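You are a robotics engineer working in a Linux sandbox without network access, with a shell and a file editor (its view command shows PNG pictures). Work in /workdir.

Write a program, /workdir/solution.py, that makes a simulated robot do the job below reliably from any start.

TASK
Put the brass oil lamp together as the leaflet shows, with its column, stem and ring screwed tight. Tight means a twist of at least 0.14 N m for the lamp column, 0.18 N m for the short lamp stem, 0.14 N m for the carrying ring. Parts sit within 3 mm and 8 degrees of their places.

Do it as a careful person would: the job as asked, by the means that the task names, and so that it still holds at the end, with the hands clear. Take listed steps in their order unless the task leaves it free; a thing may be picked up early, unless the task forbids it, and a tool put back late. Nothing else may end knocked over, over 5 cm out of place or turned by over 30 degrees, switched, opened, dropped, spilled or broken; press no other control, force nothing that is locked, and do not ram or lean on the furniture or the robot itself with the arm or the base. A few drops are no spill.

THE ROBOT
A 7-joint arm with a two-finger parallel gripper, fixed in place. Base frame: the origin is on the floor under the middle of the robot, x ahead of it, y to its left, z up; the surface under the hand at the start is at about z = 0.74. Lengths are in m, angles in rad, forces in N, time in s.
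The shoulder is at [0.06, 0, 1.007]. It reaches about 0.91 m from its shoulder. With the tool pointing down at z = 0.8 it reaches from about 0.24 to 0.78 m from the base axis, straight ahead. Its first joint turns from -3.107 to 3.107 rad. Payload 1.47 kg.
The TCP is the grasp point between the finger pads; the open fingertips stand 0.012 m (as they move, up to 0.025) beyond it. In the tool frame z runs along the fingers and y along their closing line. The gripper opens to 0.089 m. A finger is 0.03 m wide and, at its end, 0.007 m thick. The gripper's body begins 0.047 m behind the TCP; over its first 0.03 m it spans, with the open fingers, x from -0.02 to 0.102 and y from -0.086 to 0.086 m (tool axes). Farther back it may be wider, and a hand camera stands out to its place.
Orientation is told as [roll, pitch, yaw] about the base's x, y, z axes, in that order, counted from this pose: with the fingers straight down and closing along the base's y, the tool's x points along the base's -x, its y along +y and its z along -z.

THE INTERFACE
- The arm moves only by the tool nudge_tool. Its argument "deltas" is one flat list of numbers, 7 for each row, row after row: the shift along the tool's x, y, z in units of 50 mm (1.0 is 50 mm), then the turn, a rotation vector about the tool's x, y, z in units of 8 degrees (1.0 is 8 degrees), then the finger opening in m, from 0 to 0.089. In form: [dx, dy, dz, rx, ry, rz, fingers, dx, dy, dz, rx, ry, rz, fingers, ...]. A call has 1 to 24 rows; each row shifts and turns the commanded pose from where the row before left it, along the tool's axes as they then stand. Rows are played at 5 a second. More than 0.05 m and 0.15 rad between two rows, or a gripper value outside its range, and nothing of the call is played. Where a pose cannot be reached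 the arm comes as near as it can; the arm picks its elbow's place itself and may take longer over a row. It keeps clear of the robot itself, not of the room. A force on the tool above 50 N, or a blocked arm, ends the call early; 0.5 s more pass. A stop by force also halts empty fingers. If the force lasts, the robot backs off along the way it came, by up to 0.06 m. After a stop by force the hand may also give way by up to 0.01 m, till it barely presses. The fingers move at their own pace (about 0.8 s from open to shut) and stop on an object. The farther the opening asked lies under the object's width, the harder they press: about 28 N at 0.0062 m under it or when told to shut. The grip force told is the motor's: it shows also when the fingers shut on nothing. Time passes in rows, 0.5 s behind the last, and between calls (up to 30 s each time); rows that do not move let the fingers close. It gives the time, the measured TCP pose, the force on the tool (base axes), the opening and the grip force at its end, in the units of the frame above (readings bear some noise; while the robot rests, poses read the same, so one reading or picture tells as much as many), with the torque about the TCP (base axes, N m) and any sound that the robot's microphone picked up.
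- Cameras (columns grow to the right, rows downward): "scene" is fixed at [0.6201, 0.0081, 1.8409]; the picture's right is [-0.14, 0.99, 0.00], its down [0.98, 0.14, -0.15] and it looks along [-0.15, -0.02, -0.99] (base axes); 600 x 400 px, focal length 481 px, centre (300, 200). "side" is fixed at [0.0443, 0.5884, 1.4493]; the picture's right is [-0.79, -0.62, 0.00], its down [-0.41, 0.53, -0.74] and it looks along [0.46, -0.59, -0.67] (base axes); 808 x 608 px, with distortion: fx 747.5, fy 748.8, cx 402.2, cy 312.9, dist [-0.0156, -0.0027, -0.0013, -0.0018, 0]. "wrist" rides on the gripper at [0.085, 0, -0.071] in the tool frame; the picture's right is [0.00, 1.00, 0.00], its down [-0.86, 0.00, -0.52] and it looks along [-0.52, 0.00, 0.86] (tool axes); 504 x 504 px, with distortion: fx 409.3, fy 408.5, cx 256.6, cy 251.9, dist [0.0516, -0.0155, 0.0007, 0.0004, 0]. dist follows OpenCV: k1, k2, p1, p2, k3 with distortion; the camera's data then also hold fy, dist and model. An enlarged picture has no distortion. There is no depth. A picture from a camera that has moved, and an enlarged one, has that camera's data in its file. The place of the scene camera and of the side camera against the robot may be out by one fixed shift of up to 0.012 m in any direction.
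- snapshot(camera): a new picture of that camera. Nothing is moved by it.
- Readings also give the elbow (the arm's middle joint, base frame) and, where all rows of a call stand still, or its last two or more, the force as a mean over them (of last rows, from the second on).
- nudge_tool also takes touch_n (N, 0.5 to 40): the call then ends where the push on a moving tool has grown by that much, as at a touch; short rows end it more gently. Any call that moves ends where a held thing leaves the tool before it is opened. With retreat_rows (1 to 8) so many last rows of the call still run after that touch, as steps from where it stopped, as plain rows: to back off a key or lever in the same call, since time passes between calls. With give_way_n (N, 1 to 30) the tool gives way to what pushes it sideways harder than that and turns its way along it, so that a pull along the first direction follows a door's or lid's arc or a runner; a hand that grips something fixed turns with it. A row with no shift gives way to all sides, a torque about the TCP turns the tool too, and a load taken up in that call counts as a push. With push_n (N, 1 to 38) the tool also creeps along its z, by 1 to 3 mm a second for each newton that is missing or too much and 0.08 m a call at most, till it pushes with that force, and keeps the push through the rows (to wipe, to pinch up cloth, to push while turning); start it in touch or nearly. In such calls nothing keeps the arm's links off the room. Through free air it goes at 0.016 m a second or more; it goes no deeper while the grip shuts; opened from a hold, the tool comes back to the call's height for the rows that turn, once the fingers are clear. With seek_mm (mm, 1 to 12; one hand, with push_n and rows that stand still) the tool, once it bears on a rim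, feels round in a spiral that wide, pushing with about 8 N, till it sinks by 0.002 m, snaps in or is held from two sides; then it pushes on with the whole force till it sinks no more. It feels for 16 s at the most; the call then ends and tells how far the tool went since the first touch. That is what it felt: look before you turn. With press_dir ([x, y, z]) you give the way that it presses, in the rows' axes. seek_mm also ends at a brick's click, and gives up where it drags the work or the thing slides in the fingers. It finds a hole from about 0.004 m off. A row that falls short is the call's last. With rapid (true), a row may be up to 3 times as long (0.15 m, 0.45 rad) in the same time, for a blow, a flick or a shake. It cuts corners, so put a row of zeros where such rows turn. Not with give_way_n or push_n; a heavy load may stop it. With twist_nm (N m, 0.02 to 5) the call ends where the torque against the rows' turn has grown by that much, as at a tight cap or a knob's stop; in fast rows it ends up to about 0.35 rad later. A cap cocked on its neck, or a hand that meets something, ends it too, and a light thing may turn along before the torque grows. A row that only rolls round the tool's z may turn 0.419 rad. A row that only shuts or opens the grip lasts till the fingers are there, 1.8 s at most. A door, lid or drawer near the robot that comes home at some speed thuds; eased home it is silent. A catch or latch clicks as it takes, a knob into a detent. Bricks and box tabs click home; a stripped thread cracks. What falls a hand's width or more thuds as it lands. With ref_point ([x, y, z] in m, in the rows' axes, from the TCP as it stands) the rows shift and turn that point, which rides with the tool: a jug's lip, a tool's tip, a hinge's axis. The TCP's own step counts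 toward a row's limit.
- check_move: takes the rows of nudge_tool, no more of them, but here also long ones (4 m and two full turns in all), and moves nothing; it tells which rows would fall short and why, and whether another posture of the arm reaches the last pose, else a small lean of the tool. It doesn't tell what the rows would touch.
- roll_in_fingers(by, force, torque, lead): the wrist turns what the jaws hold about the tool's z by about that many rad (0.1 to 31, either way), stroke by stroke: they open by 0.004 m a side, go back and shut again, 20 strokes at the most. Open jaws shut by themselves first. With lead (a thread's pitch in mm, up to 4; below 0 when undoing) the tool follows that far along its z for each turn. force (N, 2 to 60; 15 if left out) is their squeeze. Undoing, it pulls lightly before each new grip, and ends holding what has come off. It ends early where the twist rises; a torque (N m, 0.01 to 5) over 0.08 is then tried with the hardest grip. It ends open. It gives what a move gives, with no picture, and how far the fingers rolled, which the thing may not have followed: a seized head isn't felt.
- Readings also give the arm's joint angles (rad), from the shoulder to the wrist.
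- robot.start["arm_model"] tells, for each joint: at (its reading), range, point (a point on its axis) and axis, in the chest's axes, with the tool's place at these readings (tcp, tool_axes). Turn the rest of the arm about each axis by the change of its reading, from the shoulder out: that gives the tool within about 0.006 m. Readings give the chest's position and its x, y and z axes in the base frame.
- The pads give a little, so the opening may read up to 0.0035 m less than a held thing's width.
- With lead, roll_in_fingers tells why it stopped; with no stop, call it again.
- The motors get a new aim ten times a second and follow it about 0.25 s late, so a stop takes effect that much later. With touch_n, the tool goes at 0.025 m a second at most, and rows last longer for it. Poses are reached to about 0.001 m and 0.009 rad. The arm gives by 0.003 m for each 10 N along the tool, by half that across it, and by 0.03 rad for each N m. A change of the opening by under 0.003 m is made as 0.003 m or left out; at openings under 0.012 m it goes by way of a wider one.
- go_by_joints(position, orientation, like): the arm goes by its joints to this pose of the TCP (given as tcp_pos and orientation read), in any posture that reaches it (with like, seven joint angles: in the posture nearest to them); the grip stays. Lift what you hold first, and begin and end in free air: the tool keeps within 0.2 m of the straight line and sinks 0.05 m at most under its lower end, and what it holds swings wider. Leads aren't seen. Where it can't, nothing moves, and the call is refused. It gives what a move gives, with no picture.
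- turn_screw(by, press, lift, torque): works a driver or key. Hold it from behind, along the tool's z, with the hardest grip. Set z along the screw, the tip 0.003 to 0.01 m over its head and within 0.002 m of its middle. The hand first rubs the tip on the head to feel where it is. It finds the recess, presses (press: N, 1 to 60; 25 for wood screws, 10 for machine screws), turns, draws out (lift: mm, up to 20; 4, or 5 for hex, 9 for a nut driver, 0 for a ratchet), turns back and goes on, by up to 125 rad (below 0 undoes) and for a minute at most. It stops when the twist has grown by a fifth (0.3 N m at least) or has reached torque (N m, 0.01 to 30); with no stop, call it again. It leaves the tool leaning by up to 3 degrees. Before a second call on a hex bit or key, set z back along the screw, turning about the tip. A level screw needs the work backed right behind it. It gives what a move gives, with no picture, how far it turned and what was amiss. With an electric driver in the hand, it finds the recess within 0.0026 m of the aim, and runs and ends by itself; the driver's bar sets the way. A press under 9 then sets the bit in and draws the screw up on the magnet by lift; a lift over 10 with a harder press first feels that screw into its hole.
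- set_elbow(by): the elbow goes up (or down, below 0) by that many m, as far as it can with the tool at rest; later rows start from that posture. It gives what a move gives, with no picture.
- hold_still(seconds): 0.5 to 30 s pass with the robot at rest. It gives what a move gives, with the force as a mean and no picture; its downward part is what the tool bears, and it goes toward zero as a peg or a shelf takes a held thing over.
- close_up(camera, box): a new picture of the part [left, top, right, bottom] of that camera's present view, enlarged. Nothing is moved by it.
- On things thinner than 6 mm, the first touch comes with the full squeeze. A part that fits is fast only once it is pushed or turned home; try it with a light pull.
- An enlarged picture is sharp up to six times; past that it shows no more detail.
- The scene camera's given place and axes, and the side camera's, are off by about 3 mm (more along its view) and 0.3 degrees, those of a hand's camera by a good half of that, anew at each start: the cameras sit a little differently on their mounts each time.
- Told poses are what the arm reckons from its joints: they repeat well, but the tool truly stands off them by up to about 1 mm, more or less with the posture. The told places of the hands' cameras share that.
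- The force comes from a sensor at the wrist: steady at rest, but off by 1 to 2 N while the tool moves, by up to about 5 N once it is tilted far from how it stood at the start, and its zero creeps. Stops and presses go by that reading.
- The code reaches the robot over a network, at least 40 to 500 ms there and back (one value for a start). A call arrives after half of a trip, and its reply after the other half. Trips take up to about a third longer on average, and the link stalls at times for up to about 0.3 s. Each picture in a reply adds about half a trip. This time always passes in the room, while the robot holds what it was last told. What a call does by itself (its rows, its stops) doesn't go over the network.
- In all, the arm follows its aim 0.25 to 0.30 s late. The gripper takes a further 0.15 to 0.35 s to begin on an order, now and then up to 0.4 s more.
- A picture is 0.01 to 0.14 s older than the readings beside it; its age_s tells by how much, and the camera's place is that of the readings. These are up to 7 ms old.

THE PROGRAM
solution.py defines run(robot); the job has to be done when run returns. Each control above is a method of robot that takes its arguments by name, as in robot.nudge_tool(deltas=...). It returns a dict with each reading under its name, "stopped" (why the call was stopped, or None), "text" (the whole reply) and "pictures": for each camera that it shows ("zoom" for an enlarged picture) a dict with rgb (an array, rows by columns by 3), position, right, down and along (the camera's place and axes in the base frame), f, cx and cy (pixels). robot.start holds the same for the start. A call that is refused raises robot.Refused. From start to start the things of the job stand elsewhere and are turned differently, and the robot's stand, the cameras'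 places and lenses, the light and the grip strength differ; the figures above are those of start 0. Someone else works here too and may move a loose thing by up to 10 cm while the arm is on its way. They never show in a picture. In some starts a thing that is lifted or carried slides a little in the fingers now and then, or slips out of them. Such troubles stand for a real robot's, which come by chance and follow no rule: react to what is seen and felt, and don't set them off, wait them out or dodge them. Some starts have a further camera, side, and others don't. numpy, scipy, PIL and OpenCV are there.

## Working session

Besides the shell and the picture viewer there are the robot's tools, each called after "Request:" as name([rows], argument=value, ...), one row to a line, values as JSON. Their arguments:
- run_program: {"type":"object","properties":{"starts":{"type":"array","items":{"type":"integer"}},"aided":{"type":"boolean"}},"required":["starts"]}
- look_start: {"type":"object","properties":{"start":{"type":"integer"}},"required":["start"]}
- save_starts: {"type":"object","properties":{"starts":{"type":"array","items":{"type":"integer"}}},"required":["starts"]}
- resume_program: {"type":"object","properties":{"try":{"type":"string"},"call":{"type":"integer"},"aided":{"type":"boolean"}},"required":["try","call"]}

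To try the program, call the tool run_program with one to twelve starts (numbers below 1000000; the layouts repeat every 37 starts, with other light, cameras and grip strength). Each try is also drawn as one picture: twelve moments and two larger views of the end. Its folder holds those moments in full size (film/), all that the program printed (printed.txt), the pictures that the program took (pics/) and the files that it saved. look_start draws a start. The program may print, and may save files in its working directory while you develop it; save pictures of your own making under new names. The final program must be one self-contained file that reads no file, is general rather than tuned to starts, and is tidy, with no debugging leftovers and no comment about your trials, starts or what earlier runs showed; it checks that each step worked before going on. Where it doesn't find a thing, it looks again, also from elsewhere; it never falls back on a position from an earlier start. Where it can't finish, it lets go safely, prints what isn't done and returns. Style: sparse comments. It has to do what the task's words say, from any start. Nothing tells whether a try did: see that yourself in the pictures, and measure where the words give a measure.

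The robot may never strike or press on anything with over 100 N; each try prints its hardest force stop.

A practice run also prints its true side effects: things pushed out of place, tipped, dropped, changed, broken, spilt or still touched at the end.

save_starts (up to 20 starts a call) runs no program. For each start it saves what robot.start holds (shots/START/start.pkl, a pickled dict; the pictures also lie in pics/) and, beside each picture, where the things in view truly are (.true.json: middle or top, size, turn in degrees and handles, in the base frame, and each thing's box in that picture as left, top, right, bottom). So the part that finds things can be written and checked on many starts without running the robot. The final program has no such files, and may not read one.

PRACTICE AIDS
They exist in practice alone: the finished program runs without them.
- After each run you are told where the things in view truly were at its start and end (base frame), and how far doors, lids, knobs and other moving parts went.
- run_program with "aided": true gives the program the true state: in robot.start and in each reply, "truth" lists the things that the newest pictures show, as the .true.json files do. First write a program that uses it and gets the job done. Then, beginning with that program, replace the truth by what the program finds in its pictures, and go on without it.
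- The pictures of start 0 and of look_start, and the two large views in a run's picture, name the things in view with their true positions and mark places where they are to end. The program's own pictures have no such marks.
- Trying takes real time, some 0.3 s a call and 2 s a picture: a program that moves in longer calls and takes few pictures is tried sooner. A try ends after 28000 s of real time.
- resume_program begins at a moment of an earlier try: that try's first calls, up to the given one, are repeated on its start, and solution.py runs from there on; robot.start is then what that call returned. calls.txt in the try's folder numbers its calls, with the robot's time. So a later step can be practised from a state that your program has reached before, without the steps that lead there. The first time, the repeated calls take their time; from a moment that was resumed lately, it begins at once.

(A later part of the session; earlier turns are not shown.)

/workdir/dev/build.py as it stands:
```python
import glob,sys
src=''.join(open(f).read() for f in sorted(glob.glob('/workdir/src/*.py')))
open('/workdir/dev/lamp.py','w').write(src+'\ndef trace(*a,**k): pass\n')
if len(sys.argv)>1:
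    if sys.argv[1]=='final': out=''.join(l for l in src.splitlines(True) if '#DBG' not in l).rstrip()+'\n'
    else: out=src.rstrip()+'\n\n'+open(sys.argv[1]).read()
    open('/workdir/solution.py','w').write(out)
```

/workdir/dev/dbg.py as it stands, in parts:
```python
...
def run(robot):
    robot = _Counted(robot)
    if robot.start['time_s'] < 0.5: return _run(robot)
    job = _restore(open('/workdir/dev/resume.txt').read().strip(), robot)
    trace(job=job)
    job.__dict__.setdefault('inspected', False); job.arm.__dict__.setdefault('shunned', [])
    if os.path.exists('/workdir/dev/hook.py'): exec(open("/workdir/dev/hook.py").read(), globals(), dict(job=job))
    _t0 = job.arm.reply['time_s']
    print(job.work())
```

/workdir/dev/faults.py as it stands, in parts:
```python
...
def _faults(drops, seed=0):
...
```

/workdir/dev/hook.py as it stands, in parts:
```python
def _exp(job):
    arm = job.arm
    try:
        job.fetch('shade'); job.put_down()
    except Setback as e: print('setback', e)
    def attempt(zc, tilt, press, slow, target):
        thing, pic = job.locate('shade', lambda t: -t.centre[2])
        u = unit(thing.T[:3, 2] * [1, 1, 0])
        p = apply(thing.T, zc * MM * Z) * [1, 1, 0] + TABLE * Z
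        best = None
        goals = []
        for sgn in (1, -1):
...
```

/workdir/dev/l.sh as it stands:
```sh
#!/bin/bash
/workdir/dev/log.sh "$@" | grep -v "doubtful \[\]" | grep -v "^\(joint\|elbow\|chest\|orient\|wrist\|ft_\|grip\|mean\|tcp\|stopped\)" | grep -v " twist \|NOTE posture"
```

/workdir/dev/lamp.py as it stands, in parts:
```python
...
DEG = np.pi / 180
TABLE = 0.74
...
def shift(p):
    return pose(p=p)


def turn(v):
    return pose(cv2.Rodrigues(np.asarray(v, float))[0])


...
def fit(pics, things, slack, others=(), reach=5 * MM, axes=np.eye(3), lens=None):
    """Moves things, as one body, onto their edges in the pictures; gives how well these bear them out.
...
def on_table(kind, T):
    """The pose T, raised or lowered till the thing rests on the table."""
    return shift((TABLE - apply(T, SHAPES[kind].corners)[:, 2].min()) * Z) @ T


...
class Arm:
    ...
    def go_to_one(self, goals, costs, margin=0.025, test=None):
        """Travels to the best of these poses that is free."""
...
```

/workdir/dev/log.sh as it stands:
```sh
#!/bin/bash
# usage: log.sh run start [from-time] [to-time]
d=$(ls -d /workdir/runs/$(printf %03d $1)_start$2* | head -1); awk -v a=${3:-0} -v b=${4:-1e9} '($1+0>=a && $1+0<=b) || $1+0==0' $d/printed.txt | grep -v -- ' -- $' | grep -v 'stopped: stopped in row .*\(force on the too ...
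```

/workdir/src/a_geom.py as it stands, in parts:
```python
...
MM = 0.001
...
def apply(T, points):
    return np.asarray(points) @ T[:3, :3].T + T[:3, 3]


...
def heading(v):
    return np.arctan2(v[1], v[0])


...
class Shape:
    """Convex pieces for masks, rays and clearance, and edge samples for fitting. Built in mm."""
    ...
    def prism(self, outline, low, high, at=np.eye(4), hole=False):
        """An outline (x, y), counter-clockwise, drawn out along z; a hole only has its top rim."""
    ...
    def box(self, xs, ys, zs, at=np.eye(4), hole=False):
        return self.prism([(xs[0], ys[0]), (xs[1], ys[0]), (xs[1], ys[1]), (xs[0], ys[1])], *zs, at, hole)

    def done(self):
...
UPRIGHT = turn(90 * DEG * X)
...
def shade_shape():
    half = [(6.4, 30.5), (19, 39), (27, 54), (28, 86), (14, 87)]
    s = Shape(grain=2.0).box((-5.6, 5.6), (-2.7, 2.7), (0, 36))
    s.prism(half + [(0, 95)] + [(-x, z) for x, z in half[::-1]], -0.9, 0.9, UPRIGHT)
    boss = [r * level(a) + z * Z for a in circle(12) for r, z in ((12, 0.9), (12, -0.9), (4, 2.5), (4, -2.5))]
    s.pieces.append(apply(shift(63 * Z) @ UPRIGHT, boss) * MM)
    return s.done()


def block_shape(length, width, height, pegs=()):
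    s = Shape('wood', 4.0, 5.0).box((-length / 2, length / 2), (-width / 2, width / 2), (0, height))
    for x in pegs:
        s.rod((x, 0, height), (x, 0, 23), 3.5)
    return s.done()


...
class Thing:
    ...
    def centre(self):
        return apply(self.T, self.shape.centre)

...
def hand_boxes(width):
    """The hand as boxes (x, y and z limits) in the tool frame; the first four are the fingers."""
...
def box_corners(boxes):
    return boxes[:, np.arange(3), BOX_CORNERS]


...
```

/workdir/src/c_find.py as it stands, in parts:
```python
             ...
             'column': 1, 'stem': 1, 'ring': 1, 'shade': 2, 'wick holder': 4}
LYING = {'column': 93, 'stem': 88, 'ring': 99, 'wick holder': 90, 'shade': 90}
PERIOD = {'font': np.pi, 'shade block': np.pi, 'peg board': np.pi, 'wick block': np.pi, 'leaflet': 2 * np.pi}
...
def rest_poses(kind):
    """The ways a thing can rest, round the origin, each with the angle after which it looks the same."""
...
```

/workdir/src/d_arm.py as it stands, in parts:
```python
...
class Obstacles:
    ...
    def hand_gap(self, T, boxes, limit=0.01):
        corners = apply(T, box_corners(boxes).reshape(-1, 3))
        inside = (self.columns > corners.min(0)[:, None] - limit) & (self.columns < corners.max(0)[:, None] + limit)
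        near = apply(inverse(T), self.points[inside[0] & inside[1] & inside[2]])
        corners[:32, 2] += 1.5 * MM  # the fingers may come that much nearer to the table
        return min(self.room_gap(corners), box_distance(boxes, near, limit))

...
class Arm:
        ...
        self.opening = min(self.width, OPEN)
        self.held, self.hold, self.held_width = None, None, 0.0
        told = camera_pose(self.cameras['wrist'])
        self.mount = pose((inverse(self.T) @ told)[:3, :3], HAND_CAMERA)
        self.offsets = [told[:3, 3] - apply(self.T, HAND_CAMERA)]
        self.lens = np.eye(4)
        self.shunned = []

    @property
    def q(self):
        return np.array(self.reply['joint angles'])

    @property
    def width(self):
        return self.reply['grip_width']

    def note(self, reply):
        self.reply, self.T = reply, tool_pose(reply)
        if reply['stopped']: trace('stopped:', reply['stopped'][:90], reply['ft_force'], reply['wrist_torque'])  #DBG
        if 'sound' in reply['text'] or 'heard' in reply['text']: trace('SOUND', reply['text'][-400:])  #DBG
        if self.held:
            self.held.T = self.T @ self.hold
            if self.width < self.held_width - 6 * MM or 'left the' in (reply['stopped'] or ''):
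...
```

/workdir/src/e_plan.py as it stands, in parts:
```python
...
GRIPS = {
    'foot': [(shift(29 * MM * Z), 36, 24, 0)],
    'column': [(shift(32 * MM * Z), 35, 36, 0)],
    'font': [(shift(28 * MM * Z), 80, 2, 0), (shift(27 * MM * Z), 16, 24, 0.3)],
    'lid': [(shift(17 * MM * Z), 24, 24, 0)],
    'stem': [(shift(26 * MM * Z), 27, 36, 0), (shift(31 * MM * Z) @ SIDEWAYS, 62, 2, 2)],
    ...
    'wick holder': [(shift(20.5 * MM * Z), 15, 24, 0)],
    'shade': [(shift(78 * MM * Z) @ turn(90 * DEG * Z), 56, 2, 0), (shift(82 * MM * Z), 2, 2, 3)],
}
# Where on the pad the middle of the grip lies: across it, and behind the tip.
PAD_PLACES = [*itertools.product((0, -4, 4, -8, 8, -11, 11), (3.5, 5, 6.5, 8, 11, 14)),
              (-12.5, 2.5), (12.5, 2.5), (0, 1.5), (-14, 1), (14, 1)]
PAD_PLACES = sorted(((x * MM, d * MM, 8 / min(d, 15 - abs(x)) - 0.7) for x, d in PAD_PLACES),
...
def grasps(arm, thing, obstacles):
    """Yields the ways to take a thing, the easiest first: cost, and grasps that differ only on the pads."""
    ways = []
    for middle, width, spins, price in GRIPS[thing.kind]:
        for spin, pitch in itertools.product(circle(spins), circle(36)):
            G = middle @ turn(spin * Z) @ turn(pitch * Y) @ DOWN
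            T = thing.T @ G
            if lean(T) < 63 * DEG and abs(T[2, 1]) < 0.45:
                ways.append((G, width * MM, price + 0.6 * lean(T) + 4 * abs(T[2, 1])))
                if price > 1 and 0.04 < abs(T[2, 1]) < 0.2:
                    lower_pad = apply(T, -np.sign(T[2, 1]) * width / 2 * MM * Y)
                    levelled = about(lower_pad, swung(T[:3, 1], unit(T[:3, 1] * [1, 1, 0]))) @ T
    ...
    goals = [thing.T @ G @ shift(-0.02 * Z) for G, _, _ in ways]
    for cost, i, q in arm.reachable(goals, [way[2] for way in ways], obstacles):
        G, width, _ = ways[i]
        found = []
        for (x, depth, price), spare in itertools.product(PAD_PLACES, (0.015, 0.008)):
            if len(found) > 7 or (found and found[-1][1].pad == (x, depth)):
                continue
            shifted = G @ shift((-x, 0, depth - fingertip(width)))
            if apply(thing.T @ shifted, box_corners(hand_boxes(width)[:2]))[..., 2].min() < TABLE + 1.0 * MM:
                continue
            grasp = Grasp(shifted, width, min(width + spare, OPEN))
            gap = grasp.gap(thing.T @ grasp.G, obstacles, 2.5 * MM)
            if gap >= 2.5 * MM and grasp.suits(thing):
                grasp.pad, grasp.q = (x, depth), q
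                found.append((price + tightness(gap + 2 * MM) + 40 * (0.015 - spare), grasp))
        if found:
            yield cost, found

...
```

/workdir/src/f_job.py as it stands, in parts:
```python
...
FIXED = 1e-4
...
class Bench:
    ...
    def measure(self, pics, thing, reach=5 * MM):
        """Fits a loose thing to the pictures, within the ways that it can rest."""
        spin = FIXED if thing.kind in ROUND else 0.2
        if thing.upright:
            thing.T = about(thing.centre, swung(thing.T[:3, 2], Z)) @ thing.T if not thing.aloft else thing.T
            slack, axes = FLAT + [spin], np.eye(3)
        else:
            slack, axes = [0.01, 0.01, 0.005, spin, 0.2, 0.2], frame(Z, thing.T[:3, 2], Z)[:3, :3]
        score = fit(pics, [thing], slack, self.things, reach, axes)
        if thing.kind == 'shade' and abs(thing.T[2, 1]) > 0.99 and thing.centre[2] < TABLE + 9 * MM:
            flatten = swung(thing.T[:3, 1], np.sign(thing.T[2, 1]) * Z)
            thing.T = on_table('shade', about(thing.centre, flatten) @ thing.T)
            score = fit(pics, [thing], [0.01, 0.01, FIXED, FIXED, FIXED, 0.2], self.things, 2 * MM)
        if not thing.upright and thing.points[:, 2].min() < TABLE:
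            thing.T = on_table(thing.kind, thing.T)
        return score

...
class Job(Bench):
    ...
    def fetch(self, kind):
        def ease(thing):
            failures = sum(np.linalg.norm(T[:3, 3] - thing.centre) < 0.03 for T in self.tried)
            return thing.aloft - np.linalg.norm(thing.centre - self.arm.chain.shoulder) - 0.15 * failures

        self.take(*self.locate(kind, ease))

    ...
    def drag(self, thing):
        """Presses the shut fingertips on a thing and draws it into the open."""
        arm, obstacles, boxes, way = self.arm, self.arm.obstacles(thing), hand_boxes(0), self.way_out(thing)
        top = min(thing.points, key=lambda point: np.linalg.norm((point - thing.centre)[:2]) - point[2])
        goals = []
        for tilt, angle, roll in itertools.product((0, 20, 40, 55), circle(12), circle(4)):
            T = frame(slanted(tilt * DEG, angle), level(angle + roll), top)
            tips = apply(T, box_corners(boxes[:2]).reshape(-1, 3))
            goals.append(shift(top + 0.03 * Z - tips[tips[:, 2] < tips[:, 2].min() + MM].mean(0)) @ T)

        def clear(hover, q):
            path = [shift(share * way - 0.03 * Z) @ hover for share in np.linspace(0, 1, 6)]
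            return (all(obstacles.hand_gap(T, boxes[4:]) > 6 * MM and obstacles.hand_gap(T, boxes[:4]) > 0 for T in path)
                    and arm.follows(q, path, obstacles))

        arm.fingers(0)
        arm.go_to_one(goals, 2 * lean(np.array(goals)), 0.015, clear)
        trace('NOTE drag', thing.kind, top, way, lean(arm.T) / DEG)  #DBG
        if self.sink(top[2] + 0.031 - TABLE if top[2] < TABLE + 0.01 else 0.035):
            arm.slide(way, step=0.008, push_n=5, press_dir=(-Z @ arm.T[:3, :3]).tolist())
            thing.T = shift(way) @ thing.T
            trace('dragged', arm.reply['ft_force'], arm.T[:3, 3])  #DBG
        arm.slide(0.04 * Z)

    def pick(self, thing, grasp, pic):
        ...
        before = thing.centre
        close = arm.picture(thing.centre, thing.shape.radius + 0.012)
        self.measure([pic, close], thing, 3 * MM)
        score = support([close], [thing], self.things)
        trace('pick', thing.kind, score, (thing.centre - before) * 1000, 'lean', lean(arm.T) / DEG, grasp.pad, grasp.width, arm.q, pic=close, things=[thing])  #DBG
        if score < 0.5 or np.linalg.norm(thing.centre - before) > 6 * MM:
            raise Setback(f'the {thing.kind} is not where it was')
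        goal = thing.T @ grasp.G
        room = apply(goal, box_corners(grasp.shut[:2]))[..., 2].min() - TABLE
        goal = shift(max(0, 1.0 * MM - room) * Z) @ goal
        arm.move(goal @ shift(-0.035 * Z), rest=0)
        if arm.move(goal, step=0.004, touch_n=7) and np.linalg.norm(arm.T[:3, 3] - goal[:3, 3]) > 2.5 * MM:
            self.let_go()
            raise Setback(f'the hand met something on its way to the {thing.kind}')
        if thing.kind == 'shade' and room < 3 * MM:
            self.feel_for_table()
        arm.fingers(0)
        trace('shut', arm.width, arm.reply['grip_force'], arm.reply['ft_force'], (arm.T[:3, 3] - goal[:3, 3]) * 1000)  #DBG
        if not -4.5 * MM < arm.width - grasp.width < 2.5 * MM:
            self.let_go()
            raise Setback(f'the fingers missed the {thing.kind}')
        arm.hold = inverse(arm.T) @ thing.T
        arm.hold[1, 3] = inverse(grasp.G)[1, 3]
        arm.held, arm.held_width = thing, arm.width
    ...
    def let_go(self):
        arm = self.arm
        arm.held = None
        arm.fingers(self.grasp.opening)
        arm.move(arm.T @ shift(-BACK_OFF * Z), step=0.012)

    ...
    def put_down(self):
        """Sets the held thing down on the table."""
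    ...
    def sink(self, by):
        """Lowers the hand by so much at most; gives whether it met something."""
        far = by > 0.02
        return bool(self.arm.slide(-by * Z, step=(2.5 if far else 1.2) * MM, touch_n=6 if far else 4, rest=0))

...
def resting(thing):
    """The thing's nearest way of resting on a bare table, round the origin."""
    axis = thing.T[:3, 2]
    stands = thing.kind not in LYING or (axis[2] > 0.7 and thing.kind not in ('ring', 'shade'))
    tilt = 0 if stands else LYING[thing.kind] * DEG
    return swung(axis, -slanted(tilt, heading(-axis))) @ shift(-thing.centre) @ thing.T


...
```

Request:
resume_program(try="027_start7", call=499)

```text
start 7: the program ran to its end; ended at 965 s after 105 calls; force stops 0; side effects: none; picture: runs/039_start7/film.png
truly, at the start (base frame, m): lamp foot middle [0.508, 0.101, 0.762], turned 56.0 degrees; four-beaked oil font middle [0.292, 0.401, 0.758], turned -13.0 degrees; wick holder middle [0.442, 0.249, 0.758], turned 72.0 degrees; wick holder middle [0.41, 0.321, 0.758], turned -169.0 degrees; wick holder middle [0.128, 0.578, 0.758], turned -73.0 degrees; wick holder middle [0.243, 0.617, 0.758], turned -52.0 degrees; font lid middle [0.442, 0.654, 0.75], turned -110.0 degrees; lamp shade middle [0.622, 0.021, 0.793], turned -45.0 degrees; lamp shade middle [0.685, -0.044, 0.793], turned -45.0 degrees; lamp column middle [0.553, 0.26, 0.756], turned -119.0 degrees; short lamp stem middle [0.553, -0.022, 0.753], turned -64.0 degrees; carrying ring middle [0.868, 0.094, 0.748], turned -15.0 degrees; wick block middle [0.396, 0.509, 0.749], turned -45.0 degrees
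truly, at the end (base frame, m): lamp foot middle [0.508, 0.101, 0.762], turned 57.0 degrees; four-beaked oil font middle [0.509, 0.101, 0.85], turned -87.0 degrees; wick holder middle [0.561, 0.16, 0.875], turned 52.0 degrees; wick holder middle [0.457, 0.044, 0.875], turned 145.0 degrees; wick holder middle [0.567, 0.049, 0.875], turned -140.0 degrees; wick holder middle [0.451, 0.154, 0.875], turned -110.0 degrees; font lid middle [0.509, 0.101, 0.876], turned -73.0 degrees; lamp shade middle [0.483, 0.286, 0.788], turned -15.0 degrees; lamp shade middle [0.513, 0.035, 0.9], turned 3.0 degrees; lamp column middle [0.508, 0.101, 0.835], turned 70.0 degrees; short lamp stem middle [0.508, 0.101, 0.917], turned 68.0 degrees; carrying ring middle [0.508, 0.101, 0.969], turned -62.0 degrees; shade block middle [0.653, -0.011, 0.751], turned -45.0 degrees; peg board middle [0.785, 0.078, 0.751], turned -45.0 degrees
 no free pose in reach
 890.7 c538 doubtful [] #108
 890.7 c539 locate shade 0.9696 [ 0.685 -0.045  0.792] 0.02632 #109
setback no free pose in reach
 894.1 c542 doubtful [] #110
 894.1 c543 locate shade 0.9665 [ 0.685 -0.045  0.792] 0.02139 #111
setback no free pose in reach
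 897.6 c546 doubtful [] #112
 897.6 c547 locate shade 0.9744 [ 0.685 -0.045  0.792] 0.02455 #113
setback no free pose in reach
 901.0 c550 doubtful [] #114
 901.0 c551 locate shade 0.9712 [ 0.685 -0.045  0.792] 0.0249 #115
setback no free pose in reach
 904.4 c554 doubtful [] #116
 904.4 c555 locate shade 0.9688 [ 0.685 -0.045  0.792] 0.02966 #117
setback no free pose in reach
 907.8 c558 doubtful [] #118
 907.8 c559 locate shade 0.9755 [ 0.685 -0.045  0.792] 0.03188 #119
setback no free pose in reach
 911.2 c562 doubtful [] #120
 911.2 c563 locate shade 0.9668 [ 0.685 -0.045  0.792] 0.02248 #121
setback no free pose in reach
 914.7 c566 doubtful [] #122
 914.7 c567 locate shade 0.9681 [ 0.685 -0.045  0.792] 0.03262 #123
setback no free pose in reach
 918.1 c570 doubtful [] #124
 918.1 c571 locate shade 0.9736 [ 0.685 -0.045  0.792] 0.02512 #125
setback no free pose in reach
 921.5 c574 doubtful [] #126
 921.5 c575 locate shade 0.9708 [ 0.685 -0.045  0.792] 0.01685 #127
setback no free pose in reach
 924.9 c578 doubtful [] #128
 924.9 c579 locate shade 0.9728 [ 0.685 -0.045  0.792] 0.03084 #129
setback no free pose in reach
 927.2 c580 -- 
 928.4 c582 doubtful [] #130
 928.4 c583 locate shade 0.9764 [ 0.685 -0.045  0.792] 0.02302 #131
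 928.4 c583 plan shade 0.3223 2 
 935.0 c586 pick shade 0.9781 [0.411 1.009 1.71 ] lean 0.1437 [0.    0.014] 0.056 [-0.052  0.611 -0.026  1.445  0.019  1.084  2.276] #132
 941.8 c589 shut 0.0556 28.2 [-0.3 -0.1 -0.2] [-0.381  0.625  0.412] 
 943.9 c591 hold shade 0.9899 0.9899 [-0.526 -0.163  0.59 ] [ 0.172 -0.649  0.007] 0.0556 #133
 943.9 c591 -- 
 948.1 c595 hold shade 0.9672 0.9672 [-0.092  0.063  0.184] [0.093 0.14  0.061] 0.0556 #134
 950.6 c598 hold shade 0.9708 0.9708 [-0.013 -0.007  0.266] [0.039 0.229 0.038] 0.0556 #135
 950.6 c598 target 0.8633 [ 0.422  0.271 -0.733] [-0.132 -0.18  -0.086] [ 0.009 -0.049  0.07   2.096 -0.003  1.094  1.595] #136
 958.7 c601 sink False 3.284 [-0.3  0.  -0.8] [ 0.   -0.03 -0.01] 
 960.9 c602 stopped: stopped in row 6: the force on the tool changed by as much as was asked; the commanded pos [-0.5 -0.1  0.2] [ 0.02 -0.02 -0.01] 
 960.9 c602 sink True -0.1149 [-0.5 -0.1  0.2] [ 0.02 -0.02 -0.01] 
it made no headway
```

```bash
cd /workdir && grep -h "TEST\|setback\|put down\|Error" runs/039_start7/printed.txt
```

```text
 868.4 c515 put down shade [0.483 0.286 0.767] 
setback the shade cannot be made out
setback no free pose in reach
setback no free pose in reach
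setback no free pose in reach
setback no free pose in reach
setback no free pose in reach
setback no free pose in reach
setback no free pose in reach
setback no free pose in reach
setback no free pose in reach
setback no free pose in reach
setback no free pose in reach
setback no free pose in reach
setback no free pose in reach
setback no free pose in reach
setback no free pose in reach
```

```bash
cd /workdir && python3 - <<'E'
p='src/f_job.py'; s=open(p).read()
s=s.replace("(axis[2] > 0.7 and thing.kind not in ('ring', 'shade'))","(axis[2] > 0.7 and thing.kind != 'ring')")
open(p,'w').write(s)
p='dev/hook.py'; s=open(p).read()
s=s.replace("job.fetch('shade'); job.put_down()","""job.fetch('shade'); th = arm.held
        p = np.array([0.42, 0.33, TABLE + 0.05]); R = shift(p) @ turn(-0.5 * Z) @ turn(0.5 * X) @ shift(-th.shape.centre)
        arm.go_to_one([shift(0.02 * Z) @ R @ turn(a * Z) @ job.grasp.G for a in (0, np.pi)], [0, 0], 0.005)
        job.sink(0.03); job.let_go(); th.T = on_table('shade', shift(p) @ turn(-0.5 * Z) @ turn(90 * DEG * X) @ shift(-th.shape.centre))""")
open(p,'w').write(s)
E
python3 dev/build.py dev/dbg.py
```

```text
(no output)
```

Request:
resume_program(try="027_start7", call=499)

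```text
start 7: the program ran to its end; ended at 1262 s after 256 calls; force stops 1, the hardest at 50 N; side effects: none; picture: runs/040_start7/film.png
truly, at the start (base frame, m): lamp foot middle [0.508, 0.101, 0.762], turned 56.0 degrees; four-beaked oil font middle [0.292, 0.401, 0.758], turned -13.0 degrees; wick holder middle [0.442, 0.249, 0.758], turned 72.0 degrees; wick holder middle [0.41, 0.321, 0.758], turned -169.0 degrees; wick holder middle [0.128, 0.578, 0.758], turned -73.0 degrees; wick holder middle [0.243, 0.617, 0.758], turned -52.0 degrees; font lid middle [0.442, 0.654, 0.75], turned -110.0 degrees; lamp shade middle [0.622, 0.021, 0.793], turned -45.0 degrees; lamp shade middle [0.685, -0.044, 0.793], turned -45.0 degrees; lamp column middle [0.553, 0.26, 0.756], turned -119.0 degrees; short lamp stem middle [0.553, -0.022, 0.753], turned -64.0 degrees; carrying ring middle [0.868, 0.094, 0.748], turned -15.0 degrees; wick block middle [0.396, 0.509, 0.749], turned -45.0 degrees
truly, at the end (base frame, m): lamp foot middle [0.508, 0.101, 0.762], turned 57.0 degrees; four-beaked oil font middle [0.509, 0.101, 0.85], turned -87.0 degrees; wick holder middle [0.561, 0.16, 0.875], turned 52.0 degrees; wick holder middle [0.457, 0.044, 0.875], turned 145.0 degrees; wick holder middle [0.567, 0.049, 0.875], turned -140.0 degrees; wick holder middle [0.451, 0.154, 0.875], turned -110.0 degrees; font lid middle [0.509, 0.101, 0.876], turned -73.0 degrees; lamp shade middle [0.545, 0.295, 0.742], turned 7.0 degrees; lamp shade middle [0.685, -0.043, 0.793], turned -45.0 degrees; lamp column middle [0.508, 0.101, 0.835], turned 70.0 degrees; short lamp stem middle [0.508, 0.101, 0.917], turned 68.0 degrees; carrying ring middle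 [0.508, 0.101, 0.969], turned -62.0 degrees; wick block middle [0.396, 0.509, 0.749], turned -45.0 degrees; leaflet middle [0.747, 0.472, 0.873], turned -33.0 degrees; shade block middle [0.653, -0.012, 0.751], turned -45.0 degrees; peg board middle [0.785, 0.078, 0.751], turned -45.0 degrees
0.04 -0.06 -0.01] 
TEST 45 0 0.4 0 0 | tilt of shade 90.0 force 0.1 2.7 grip 27.2 width 0.0543 0.0543
1146.3 c684 locate shade 0.9856 [0.501 0.29  0.743] 90 #114
1155.4 c688 stopped: stopped in row 9: the force on the tool changed by as much as was asked; the commanded pos [0.  0.1 0.5] [ 0.03 -0.06 -0.01] 
TEST 45 0 1.5 1 0.051 | tilt of shade 90.0 force 0.1 5.5 grip 16.3 width 0.0543 0.0543
1172.6 c700 locate shade 0.9846 [0.501 0.29  0.743] 90 #115
1181.1 c704 stopped: stopped in row 9: the force on the tool changed by as much as was asked; the commanded pos [-0.6 -0.3  1. ] [ 0.   -0.06 -0.04] 
TEST 58 20 0.6 0 0 | tilt of shade 90.0 force 0.3 2.7 grip 27.2 width 0.0543 0.0543
1194.2 c714 locate shade 0.9762 [0.502 0.29  0.743] 90 #116
1203.1 c718 stopped: stopped in row 9: the force on the tool changed by as much as was asked; the commanded pos [-0.1  0.   0.2] [ 0.01 -0.04  0.  ] 
TEST 58 -20 0.6 0 0 | tilt of shade 90.0 force -0.6 2.3 grip 27.8 width 0.0543 0.0543
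1217.4 c728 locate shade 0.9955 [0.501 0.29  0.743] 90 #117
setback no free pose in reach
1219.5 c729 -- 
1220.7 c732 locate shade 0.9841 [0.501 0.29  0.743] 90 #118
1220.7 c732 plan shade 6.724 8 
1225.7 c735 pick shade 0.7852 [ 0.005 -0.089 -0.   ] lean 0.176 [0.    0.002] 0.056 [ 0.529  0.342  0.003  2.077  0.002  0.719 -0.922] #119
1232.2 c738 stopped: stopped in row 7: the force on the tool changed by as much as was asked; the commanded pos [-0.9 -0.2  1.2] [ 0.03 -0.08 -0.02] 
1232.2 c738 NOTE table -3.8 3.21 [-0.9 -0.2  1.2] 
1235.6 c740 stopped: stopped in row 1: the held thing left the tool; the commanded pose is now the measured one [-0.1 -0.3 -0.1] [ 0.07 -0.02 -0.02] 
1235.6 c740 shut 0 20.8 [-0.1 -0.3 -0.1] [1.65  0.752 4.8  ] 
1239.6 c742 SETBACK the fingers missed the shade 
1239.6 c742 -- 
1242.0 c744 doubtful [('shade', 0.26, array([0.502, 0.29 , 0.743])), ('shade', 0.91, array([0.518, 0.292, 0.743]))] #120
1242.0 c745 locate shade 0.9565 [0.517 0.292 0.743] 90 #121
1242.0 c745 plan shade 6.699 9 
1246.5 c748 pick shade 0.7424 [ 0.053 -0.122 -0.   ] lean 0.2105 [0.    0.002] 0.056 [ 0.541  0.394 -0.021  2.     0.005  0.749 -1.037] #122
1252.9 c751 stopped: stopped in row 6: the force on the tool changed by as much as was asked; the commanded pos [-0.4 -0.5  0.3] [ 0.07 -0.01 -0.03] 
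1252.9 c751 NOTE table -3.6 3.108 [-0.4 -0.5  0.3] 
1257.2 c753 shut 0 15.4 [-0.7 -1.   8. ] [2.145 0.241 4.3  ] 
1261.6 c755 SETBACK the fingers missed the shade 
the fingers missed the shade
```

```bash
cd /workdir && grep -h "TEST\|setback\|put down\|Error" runs/040_start7/printed.txt
```

```text
TEST 78 0 0.4 0 0 | tilt of shade 90.0 force -0.2 8.1 grip 21.8 width 0.0 0.0
TEST 78 0 2.5 0 0 | tilt of shade 90.0 force 2.4 12.9 grip 21.9 width 0.0 0.0
TEST 78 0 1.5 1 0.053 | tilt of shade 90.0 force 0.1 2.3 grip 0.1 width 0.0616 0.0
TEST 45 0 0.4 0 0 | tilt of shade 90.0 force -0.1 2.4 grip 27.6 width 0.0543 0.0543
TEST 45 0 1.5 1 0.051 | tilt of shade 90.0 force 0.2 4.3 grip 15.1 width 0.0543 0.0543
TEST 58 20 0.6 0 0 | tilt of shade 90.0 force 0.1 2.7 grip 27.5 width 0.0543 0.0543
TEST 58 -20 0.6 0 0 | tilt of shade 90.0 force -0.6 2.3 grip 27.7 width 0.0543 0.0543
setback no free pose in reach
TEST 78 0 0.4 0 0 | tilt of shade 90.0 force 0.1 2.1 grip 27.7 width 0.056 0.056
TEST 78 0 2.5 0 0 | tilt of shade 90.0 force 2.3 16.5 grip 11.2 width 0.026 0.0
TEST 78 0 1.5 1 0.053 | tilt of shade 90.0 force 0.4 5.0 grip 15.0 width 0.056 0.0
TEST 45 0 0.4 0 0 | tilt of shade 90.0 force 0.1 2.7 grip 27.2 width 0.0543 0.0543
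TEST 45 0 1.5 1 0.051 | tilt of shade 90.0 force 0.1 5.5 grip 16.3 width 0.0543 0.0543
TEST 58 20 0.6 0 0 | tilt of shade 90.0 force 0.3 2.7 grip 27.2 width 0.0543 0.0543
TEST 58 -20 0.6 0 0 | tilt of shade 90.0 force -0.6 2.3 grip 27.8 width 0.0543 0.0543
setback no free pose in reach
```

```bash
cd /workdir && grep -n -B3 -A2 "passed its limit\|blocked" runs/040_start7/printed.txt | cut -c1-220; python3 - <<'E'
p='src/a_geom.py'; s=open(p).read()
old=s[s.index("    s = Shape(grain=2.0).box((-5.6"):s.index("def block_shape")]
new='''    s = Shape(grain=2.0).box((-5.6, 5.6), (-2.7, 2.7), (0, 36))
    return s.prism(half + [(0, 95)] + [(-x, z) for x, z in half[::-1]], -0.9, 0.9, UPRIGHT).done()


'''
s=s.replace(old,new)
s=s.replace('''    @property
    def aloft(self):
''','''    @property
    def flat(self):
        return self.kind == 'shade' and abs(self.T[2, 1]) > 0.99 and self.centre[2] < TABLE + 9 * MM

    @property
    def aloft(self):
''')
open(p,'w').write(s)
p='src/c_find.py'; s=open(p).read()
s=s.replace("'wick holder': 90, 'shade': 90}","'wick holder': 90, 'shade': 91.5}")
open(p,'w').write(s)
p='src/e_plan.py'; s=open(p).read()
s=s.replace("""2, 2, 3)],
}""","""2, 2, 3)],
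    'flat shade': [(shift(57 * MM * Z) @ turn(90 * DEG * Z), 54.3, 2, 0)],
}""")
s=s.replace("(0, 1.5), (-14, 1), (14, 1)]","(-14, 1), (14, 1)]")
s=s.replace("in GRIPS[thing.kind]:","in GRIPS['flat shade' if thing.flat else thing.kind]:")
s=s.replace("""            if apply(thing.T @ shifted, box_corners(hand_boxes(width)[:2]))[..., 2].min() < TABLE + 1.0 * MM:
""","""            room = apply(thing.T @ shifted, box_corners(hand_boxes(width)[:2]))[..., 2].min() - TABLE
            if room < (0.3 if thing.flat else 1.0) * MM:
""")
open(p,'w').write(s)
p='src/d_arm.py'; s=open(p).read()
s=s.replace("corners[:32, 2] += 1.5 * MM","corners[:32, 2] += 2.2 * MM")
open(p,'w').write(s)
p='src/f_job.py'; s=open(p).read()
old=s[s.index("        if thing.kind == 'shade' and abs(thing.T[2, 1]) > 0.99"):s.index("            score = fit(pics, [thing], [0.01, 0.01, FIXED")]
new='''        if thing.flat:
            along = turn((heading(thing.T[:3, 2]) + np.pi / 2) * Z)
            thing.T = on_table('shade', shift(thing.centre) @ along @ rest_poses('shade')[0][0])
'''
s=s.replace(old,new)
s=s.replace("        if thing.kind == 'shade' and room < 3 * MM:\n","        if thing.flat:\n")
s=s.replace("""        room = apply(goal, box_corners(grasp.shut[:2]))[..., 2].min() - TABLE
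        goal = shift(max(0, 1.0 * MM - room) * Z) @ goal
""","""        lowest = apply(goal, box_corners(grasp.shut[:2]))[..., 2].min()
        goal = shift(max(0, TABLE + 1.0 * MM - lowest) * Z) @ goal
""")
s=s.replace("        if self.sink(top[2] + 0.031 - TABLE if top[2] < TABLE + 0.01 else 0.035):\n","        if self.sink(0.038):\n")
open(p,'w').write(s)
E
python3 dev/build.py dev/dbg.py; cat > dev/hook.py <<'E'
exec(open('/workdir/dev/faults.py').read(), globals())
globals()['PATIENCE'] = 450
_faults(['shade', '-shade', 'shade', 'shade', 'shade'], 2)
E
```

```text
35-1046.9 c626 locate shade 0.9892 [0.474 0.292 0.743] 90 #109
36-1056.2 c630 stopped: stopped in row 9: the force on the tool changed by as much as was asked; the commanded pos [-0.8 -0.3  0.7] [ 0.06 -0.09  0.  ] 
37-TEST 78 0 0.4 0 0 | tilt of shade 90.0 force 0.1 2.1 grip 27.7 width 0.056 0.056
38:1065.7 c636 stopped: stopped in row 1: the force on the tool passed its limit at 50 N (the readings are from af [-0.1 -0.3  0. ] [ 0.06 -0.01  0.  ] 
39-1070.2 c640 locate shade 0.9878 [0.474 0.292 0.743] 90 #110
40-1079.4 c644 stopped: stopped in row 9: the force on the tool changed by as much as was asked; the commanded pos [-0.4 -0.3  0.5] [ 0.02 -0.02  0.01] 
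```

Request:
resume_program(try="027_start7", call=499)

```text
start 7: the program ran to its end; ended at 1163 s after 202 calls; force stops 0; side effects: none; picture: runs/041_start7/film.png
truly, at the start (base frame, m): lamp foot middle [0.508, 0.101, 0.762], turned 56.0 degrees; four-beaked oil font middle [0.292, 0.401, 0.758], turned -13.0 degrees; wick holder middle [0.442, 0.249, 0.758], turned 72.0 degrees; wick holder middle [0.41, 0.321, 0.758], turned -169.0 degrees; wick holder middle [0.128, 0.578, 0.758], turned -73.0 degrees; wick holder middle [0.243, 0.617, 0.758], turned -52.0 degrees; font lid middle [0.442, 0.654, 0.75], turned -110.0 degrees; lamp shade middle [0.622, 0.021, 0.793], turned -45.0 degrees; lamp shade middle [0.685, -0.044, 0.793], turned -45.0 degrees; lamp column middle [0.553, 0.26, 0.756], turned -119.0 degrees; short lamp stem middle [0.553, -0.022, 0.753], turned -64.0 degrees; carrying ring middle [0.868, 0.094, 0.748], turned -15.0 degrees; wick block middle [0.396, 0.509, 0.749], turned -45.0 degrees
truly, at the end (base frame, m): lamp foot middle [0.508, 0.101, 0.762], turned 57.0 degrees; four-beaked oil font middle [0.509, 0.102, 0.85], turned -87.0 degrees; wick holder middle [0.561, 0.16, 0.875], turned 52.0 degrees; wick holder middle [0.457, 0.044, 0.875], turned 144.0 degrees; wick holder middle [0.567, 0.049, 0.875], turned -140.0 degrees; wick holder middle [0.451, 0.154, 0.875], turned -110.0 degrees; font lid middle [0.509, 0.101, 0.876], turned -73.0 degrees; lamp shade middle [0.512, 0.035, 0.9], turned 3.0 degrees; lamp shade middle [0.505, 0.17, 0.9], turned 3.0 degrees; lamp column middle [0.508, 0.101, 0.835], turned 70.0 degrees; short lamp stem middle [0.508, 0.101, 0.917], turned 68.0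 degrees; carrying ring middle [0.508, 0.101, 0.969], turned -62.0 degrees; shade block middle [0.653, -0.013, 0.751], turned -45.0 degrees
 SETBACK the shade slipped out of the fingers 
1080.0 c647 -- 
1092.1 c659 survey; missing [] #120
1102.1 c663 locate shade 0.9962 [0.66  0.073 0.742] 91.5 #121
1102.1 c663 plan shade inf 0 
1102.1 c663 plan shade 10.7 1 
1109.7 c668 pick shade 0.9094 [ 0.061 -0.025 -0.   ] lean 8.441 [0.014 0.001] 0.0543 [0.07  0.653 0.037 1.564 0.124 1.005 0.967] #122
1116.7 c671 stopped: stopped in row 5: the force on the tool changed by as much as was asked; the commanded pos [-0.4 -0.4  0.6] [ 0.08 -0.02 -0.02] 
1116.7 c671 NOTE table -2 1.602 [-0.4 -0.4  0.6] 
1120.1 c673 shut 0.0543 27.5 [-0.8 -0.4  2.4] [ 0.553 -0.35   0.068] 
1122.1 c675 hold shade 0.9331 0.9331 [-0.367 -0.183  0.552] [-0.18  -0.036 -0.172] 0.0543 #123
1122.1 c675 -- 
1129.2 c681 hold shade 0.932 0.932 [-0.264  0.002  0.357] [-0.048 -0.016  0.159] 0.0543 #124
1131.7 c684 hold shade 0.9433 0.9433 [-0.166 -0.026  0.27 ] [-0.01  -0.12  -0.011] 0.0543 #125
1131.7 c684 target 0.9061 [0.365 1.404 0.367] [-0.084 -0.07   0.113] [-0.529  0.695  0.009  1.827  1.19   2.035  0.586] #126
1138.8 c687 sink False 4.476 [-0.3  0.1  0.5] [-0.18  0.   -0.06] 
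1140.9 c688 stopped: stopped in row 7: the force on the tool changed by as much as was asked; the commanded pos [-0.4  0.   1.5] [-0.14 -0.01 -0.09] 
1140.9 c688 sink True 0.9232 [-0.4  0.   1.5] [-0.14 -0.01 -0.09] 
1144.5 c690 -- 
1149.5 c695 track 0.8871 [-0.688  0.24  -0.   ] 
1149.5 c695 font turned 0.818 0.04432 0 
1149.5 c695 sits shade 0.9332 [-1.313 -0.778 -1.766] [ 0.323 -0.103 -0.142] #127
1149.5 c695 -- 
1154.9 c698 track 0.8314 [ 0.72  -0.061 -0.   ] 
1154.9 c698 font turned 0.847 0.08373 0 
1154.9 c698 sits shade 0.8739 [-0.087 -1.142 -0.165] [-4.446  0.646 -0.288] #128
1154.9 c698 sits wick holder 0.7102 [-0.426  0.839 -4.345] [ 0.938 -0.274  0.   ] #129
1154.9 c698 sits wick holder 0.9579 [-0.068 -0.388  1.117] [-0.189 -0.452  0.002] #130
1154.9 c698 sits wick holder 0.9279 [ 0.389 -0.469  0.252] [-1.224 -0.73  -0.   ] #131
1154.9 c698 sits wick holder 0.828 [0.231 0.077 0.493] [ 0.249 -0.806  0.008] #132
1154.9 c698 sits ring 0.8453 [-0.022  0.084 -0.224] [-0.064  0.102  0.815] #133
1154.9 c698 sits shade 0.8686 [ 0.571 -2.856 -0.768] [-0.604 -0.51  -0.441] #134
1161.5 c701 track 0.8095 [ 0.049  0.349 -0.   ] 
1161.5 c701 font turned 0.8199 -0.08248 0 
1161.5 c701 sits wick holder 0.9624 [0.312 0.178 0.664] [ 0.682 -0.519 -0.002] #135
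1161.5 c701 sits shade 0.846 [-0.2   -0.71  -1.649] [0.453 0.009 0.215] #136
1161.5 c701 NOTE inspect [] 
None
```

```bash
cd /workdir && dev/l.sh 41 7 | grep -v "sits\|track\|font turned" | cut -c1-200 | head -100
```

```text
 843.2 c503 locate shade 0.9706 [0.622 0.02 0.792] 0.06492 #95
 843.2 c503 plan shade 0.9607 0 
 849.2 c506 pick shade 0.9784 [-0.009 0.245 0.293] lean 0.1921 [-0.008 0.007] 0.056 [0.045 0.403 0. 1.74 0.002 1.002 -0.737] #96
 856.7 c509 shut 0.0556 27.8 [-0.3 -0.1 2.7] [-0.345 0.05 1.398] 
 858.7 c511 hold shade 0.9917 0.9917 [-0.02 0.39 -0.281] [-0.255 -0.149 -0.081] 0.0556 #97
 858.7 c511 NOTE test drop shade [0.137 0.006 0.991] 3 [0.627 0.026 0.878] 
 864.9 c514 DROP time_s: 864.9
 864.9 c514 SETBACK the shade slipped out of the fingers 
 868.3 c518 locate shade 0.9465 [0.685 -0.044 0.792] 0.06733 #99
 868.3 c518 plan shade 0.1643 0 
 872.7 c521 pick shade 0.9401 [-0.025 0.27 0.495] lean 0.2616 [0. 0.014] 0.056 [-0.061 0.613 -0.014 1.438 0.009 1.094 -0.853] #100
 879.3 c524 shut 0.0553 27.4 [-0.4 -0.3 2.4] [0.224 0.905 -0.347] 
 881.3 c526 hold shade 0.983 0.983 [0.223 0.281 -0.482] [-0.333 -0.185 0.034] 0.0553 #101
 886.5 c531 hold shade 0.9579 0.9579 [-0.077 -0.017 0.118] [0.04 0.153 -0.009] 0.0553 #102
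 889.0 c534 hold shade 0.9602 0.9602 [-0.024 -0. 0.396] [0.031 0.74 -0.018] 0.0553 #103
 889.0 c534 target 0.9059 [0.376 0.35 -1.01] [0.121 -0.038 -0.069] [0.342 0.026 0.017 2.018 0.003 1.101 -1.269] #104
 896.3 c537 sink False 3.038 [-0.1 -0.1 -0.8] [0.05 -0.01 -0.02] 
 898.4 c538 sink True 0.2378 [-0.1 0. 0.2] [0.03 -0.04 -0.01] 
 916.0 c554 survey; missing [] #106
 924.0 c558 locate shade 0.5779 [0.603 0.059 0.769] 59.88 #107
 924.0 c558 plan shade inf 0 
 924.0 c558 plan shade 5.383 2 
 932.9 c561 pick shade 0.8914 [-0.383 -1.428 -0.852] lean 50.52 [0.004 0.011] 0.002 [-0.14 1.127 -0.051 0.834 0.586 1.89 -2.335] #108
 941.7 c565 SETBACK the hand met something on its way to the shade 
 944.6 c568 locate shade 0.9443 [0.601 0.057 0.77] 85.13 #109
 944.6 c568 plan shade inf 0 
 944.6 c568 plan shade 6.148 3 
 951.9 c571 pick shade 0.8178 [1.064 0.507 1.95] lean 35.11 [-0.011 0.005] 0.002 [-0.106 0.857 0.052 1.225 0.337 1.557 0.756] #110
 958.2 c574 shut 0.002 23.7 [0.1 -0.6 -0.1] [0.044 -0.095 1.214] 
 960.2 c575 NOTE test drop shade [0.239 -0.02 0.971] 1 [0.595 0.07 0.825] 
 974.8 c583 put down shade [0.483 0.285 0.769] 
 982.7 c588 doubtful [('shade', 0.0, array([0.483, 0.285, 0.769]))] #111
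 982.7 c588 SETBACK the shade cannot be made out 
 993.5 c599 survey; missing [] #112
1001.2 c602 locate shade 0.9876 [0.636 0.075 0.742] 91.5 #113
1001.2 c602 plan shade inf 0 
1001.2 c602 plan shade 9.232 3 
1009.9 c606 pick shade 0.8638 [0.212 0.062 -0.] lean 18.43 [0.014 0.001] 0.0543 [-0.024 0.663 0.068 1.555 0.271 1.1 0.92] #114
1016.1 c609 NOTE table -2.1 2.825 [-0.7 -0.2 0.9] 
1020.5 c611 shut 0.0543 27.5 [-0.8 -0.4 2.4] [-0.079 0.709 -0.181] 
1022.5 c613 hold shade 0.9336 0.9336 [-0.29 0.123 0.674] [0.063 0.117 0.089] 0.0543 #115
1022.5 c613 NOTE test drop shade [0.251 -0.001 0.968] 0 [0.628 0.089 0.805] 
1028.0 c616 DROP time_s: 1028.0
1028.0 c616 SETBACK the shade slipped out of the fingers 
1040.2 c628 survey; missing [] #116
1049.9 c632 locate shade 0.9972 [0.647 0.073 0.742] 91.5 #117
1049.9 c632 plan shade inf 0 
1049.9 c632 plan shade 9.689 1 
1061.7 c637 pick shade 0.9022 [-0.063 0.174 -0.] lean 18.4 [-0.014 0.001] 0.0543 [-0.028 0.712 0.077 1.47 0.243 1.147 -2.258] #118
1068.9 c640 NOTE table -3.8 2.823 [-0.1 -0.2 0.3] 
1072.3 c642 shut 0.054 27.8 [-0.4 0. 2.8] [0.156 -0.702 -0.181] 
1074.3 c644 hold shade 0.9791 0.9791 [-0.286 0.286 0.92] [0.162 -0.614 -0.079] 0.054 #119
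1074.3 c644 NOTE test drop shade [0.248 -0.006 0.969] 1 [0.638 0.086 0.805] 
1080.0 c647 DROP time_s: 1080.0
1080.0 c647 SETBACK the shade slipped out of the fingers 
1092.1 c659 survey; missing [] #120
1102.1 c663 locate shade 0.9962 [0.66 0.073 0.742] 91.5 #121
1102.1 c663 plan shade inf 0 
1102.1 c663 plan shade 10.7 1 
1109.7 c668 pick shade 0.9094 [0.061 -0.025 -0.] lean 8.441 [0.014 0.001] 0.0543 [0.07 0.653 0.037 1.564 0.124 1.005 0.967] #122
1116.7 c671 NOTE table -2 1.602 [-0.4 -0.4 0.6] 
1120.1 c673 shut 0.0543 27.5 [-0.8 -0.4 2.4] [0.553 -0.35 0.068] 
1122.1 c675 hold shade 0.9331 0.9331 [-0.367 -0.183 0.552] [-0.18 -0.036 -0.172] 0.0543 #123
1129.2 c681 hold shade 0.932 0.932 [-0.264 0.002 0.357] [-0.048 -0.016 0.159] 0.0543 #124
1131.7 c684 hold shade 0.9433 0.9433 [-0.166 -0.026 0.27] [-0.01 -0.12 -0.011] 0.0543 #125
1131.7 c684 target 0.9061 [0.365 1.404 0.367] [-0.084 -0.07 0.113] [-0.529 0.695 0.009 1.827 1.19 2.035 0.586] #126
1138.8 c687 sink False 4.476 [-0.3 0.1 0.5] [-0.18 0. -0.06] 
1140.9 c688 sink True 0.9232 [-0.4 0. 1.5] [-0.14 -0.01 -0.09] 
1161.5 c701 NOTE inspect [] 
None
```

```bash
cd /workdir && echo /workdir/runs/034_start7/state_531.pkl > dev/resume.txt; cat > dev/hook.py <<'E'
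globals()['PATIENCE'] = 350
E
```

```text
(no output)
```

Request:
resume_program(try="034_start7", call=531)

```text
start 7: the program ran to its end; ended at 1083 s after 124 calls; force stops 0; side effects: none; picture: runs/042_start7/film.png
truly, at the start (base frame, m): lamp foot middle [0.508, 0.101, 0.762], turned 56.0 degrees; four-beaked oil font middle [0.292, 0.401, 0.758], turned -13.0 degrees; wick holder middle [0.442, 0.249, 0.758], turned 72.0 degrees; wick holder middle [0.41, 0.321, 0.758], turned -169.0 degrees; wick holder middle [0.128, 0.578, 0.758], turned -73.0 degrees; wick holder middle [0.243, 0.617, 0.758], turned -52.0 degrees; font lid middle [0.442, 0.654, 0.75], turned -110.0 degrees; lamp shade middle [0.622, 0.021, 0.793], turned -45.0 degrees; lamp shade middle [0.685, -0.044, 0.793], turned -45.0 degrees; lamp column middle [0.553, 0.26, 0.756], turned -119.0 degrees; short lamp stem middle [0.553, -0.022, 0.753], turned -64.0 degrees; carrying ring middle [0.868, 0.094, 0.748], turned -15.0 degrees; wick block middle [0.396, 0.509, 0.749], turned -45.0 degrees
truly, at the end (base frame, m): lamp foot middle [0.508, 0.101, 0.762], turned 57.0 degrees; four-beaked oil font middle [0.509, 0.101, 0.85], turned -87.0 degrees; wick holder middle [0.561, 0.16, 0.875], turned 52.0 degrees; wick holder middle [0.457, 0.044, 0.875], turned 144.0 degrees; wick holder middle [0.567, 0.049, 0.875], turned -140.0 degrees; wick holder middle [0.451, 0.154, 0.875], turned -110.0 degrees; font lid middle [0.509, 0.101, 0.876], turned -73.0 degrees; lamp shade middle [0.513, 0.036, 0.9], turned 2.0 degrees; lamp shade middle [0.505, 0.169, 0.9], turned -176.0 degrees; lamp column middle [0.508, 0.101, 0.835], turned 70.0 degrees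; short lamp stem middle [0.508, 0.101, 0.917], turned 68.0 degrees; carrying ring middle [0.508, 0.101, 0.969], turned -62.0 degrees; shade block middle [0.65, -0.015, 0.751], turned -47.0 degrees
ped in row 6: the held thing left the tool; the commanded pose is now the measured one 
1000.7 c603 SETBACK the shade slipped out of the fingers 
1000.7 c603 -- 
1015.2 c615 survey; missing [] #117
1023.4 c619 locate shade 0.9865 [0.723 0.024 0.742] 91.5 #118
1023.4 c619 plan shade 10.9 11 
1029.7 c622 pick shade 0.8974 [-0.313  0.204 -0.   ] lean 1.505 [-0.014  0.001] 0.0543 [ 0.017  0.829  0.023  1.278  0.003  1.018 -0.869] #119
1036.2 c625 stopped: stopped in row 7: the force on the tool changed by as much as was asked; the commanded pos [-0.5  0.4  0.6] [-0.02 -0.04 -0.02] 
1036.2 c625 NOTE table -3.1 2.979 [-0.5  0.4  0.6] 
1039.8 c627 shut 0.054 27.6 [ 1.1 -0.8  2. ] [-0.601 -0.134 -0.249] 
1041.8 c629 hold shade 0.9117 0.9117 [-0.442  0.015  0.508] [-0.117  0.411 -0.471] 0.054 #120
1041.8 c629 -- 
1048.8 c635 hold shade 0.9551 0.9551 [-0.208 -0.034  0.22 ] [-0.111 -0.134 -0.016] 0.054 #121
1051.3 c638 hold shade 0.9474 0.9474 [-0.15  -0.015  0.184] [-0.104 -0.156  0.024] 0.054 #122
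1051.3 c638 target 0.793 [0.405 1.238 0.086] [-0.026 -0.136  0.13 ] [-0.508  0.634  0.002  1.859  1.114  1.897  0.581] #123
1058.7 c641 sink False 3.99 [-0.4  0.   0.5] [-0.16  0.   -0.07] 
1060.6 c642 stopped: stopped in row 6: the force on the tool changed by as much as was asked; the commanded pos [-0.5  0.2  1.7] [-0.19 -0.01 -0.08] 
1060.6 c642 sink True 0.6902 [-0.5  0.2  1.7] [-0.19 -0.01 -0.08] 
1064.2 c644 -- 
1069.2 c649 track 0.8861 [-0.766  0.268 -0.   ] 
1069.2 c649 font turned 0.8167 0.06067 0 
1069.2 c649 sits shade 0.9389 [-0.594 -0.146 -1.64 ] [ 0.153  0.001 -0.827] #124
1069.2 c649 -- 
1074.8 c652 track 0.8233 [ 0.526  0.207 -0.   ] 
1074.8 c652 font turned 0.8354 0.148 0 
1074.8 c652 sits wick holder 0.642 [-0.616  0.864 -4.425] [ 1.247  0.088 -0.003] #125
1074.8 c652 sits wick holder 0.9209 [ 0.021 -0.42   1.173] [-0.61  -0.861  0.002] #126
1074.8 c652 sits wick holder 0.9087 [ 0.395 -0.107  0.121] [-0.553 -0.912  0.003] #127
1074.8 c652 sits wick holder 0.828 [-0.375 -0.186  0.411] [-0.285  0.058 -0.   ] #128
1074.8 c652 sits ring 0.8412 [-0.05   0.118 -0.465] [-0.075  0.201  1.085] #129
1074.8 c652 sits shade 0.8931 [ 0.194 -0.398 -0.163] [-3.065  0.224  1.308] #130
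1074.8 c652 sits shade 0.8419 [ 0.996 -1.72  -0.788] [-0.379 -0.252 -1.389] #131
1081.7 c655 track 0.7972 [ 0.061  0.393 -0.   ] 
1081.7 c655 font turned 0.8258 0.03567 0 
1081.7 c655 sits wick holder 0.963 [0.215 0.169 0.509] [ 0.637 -0.349 -0.001] #132
1081.7 c655 NOTE inspect [] 
None
```

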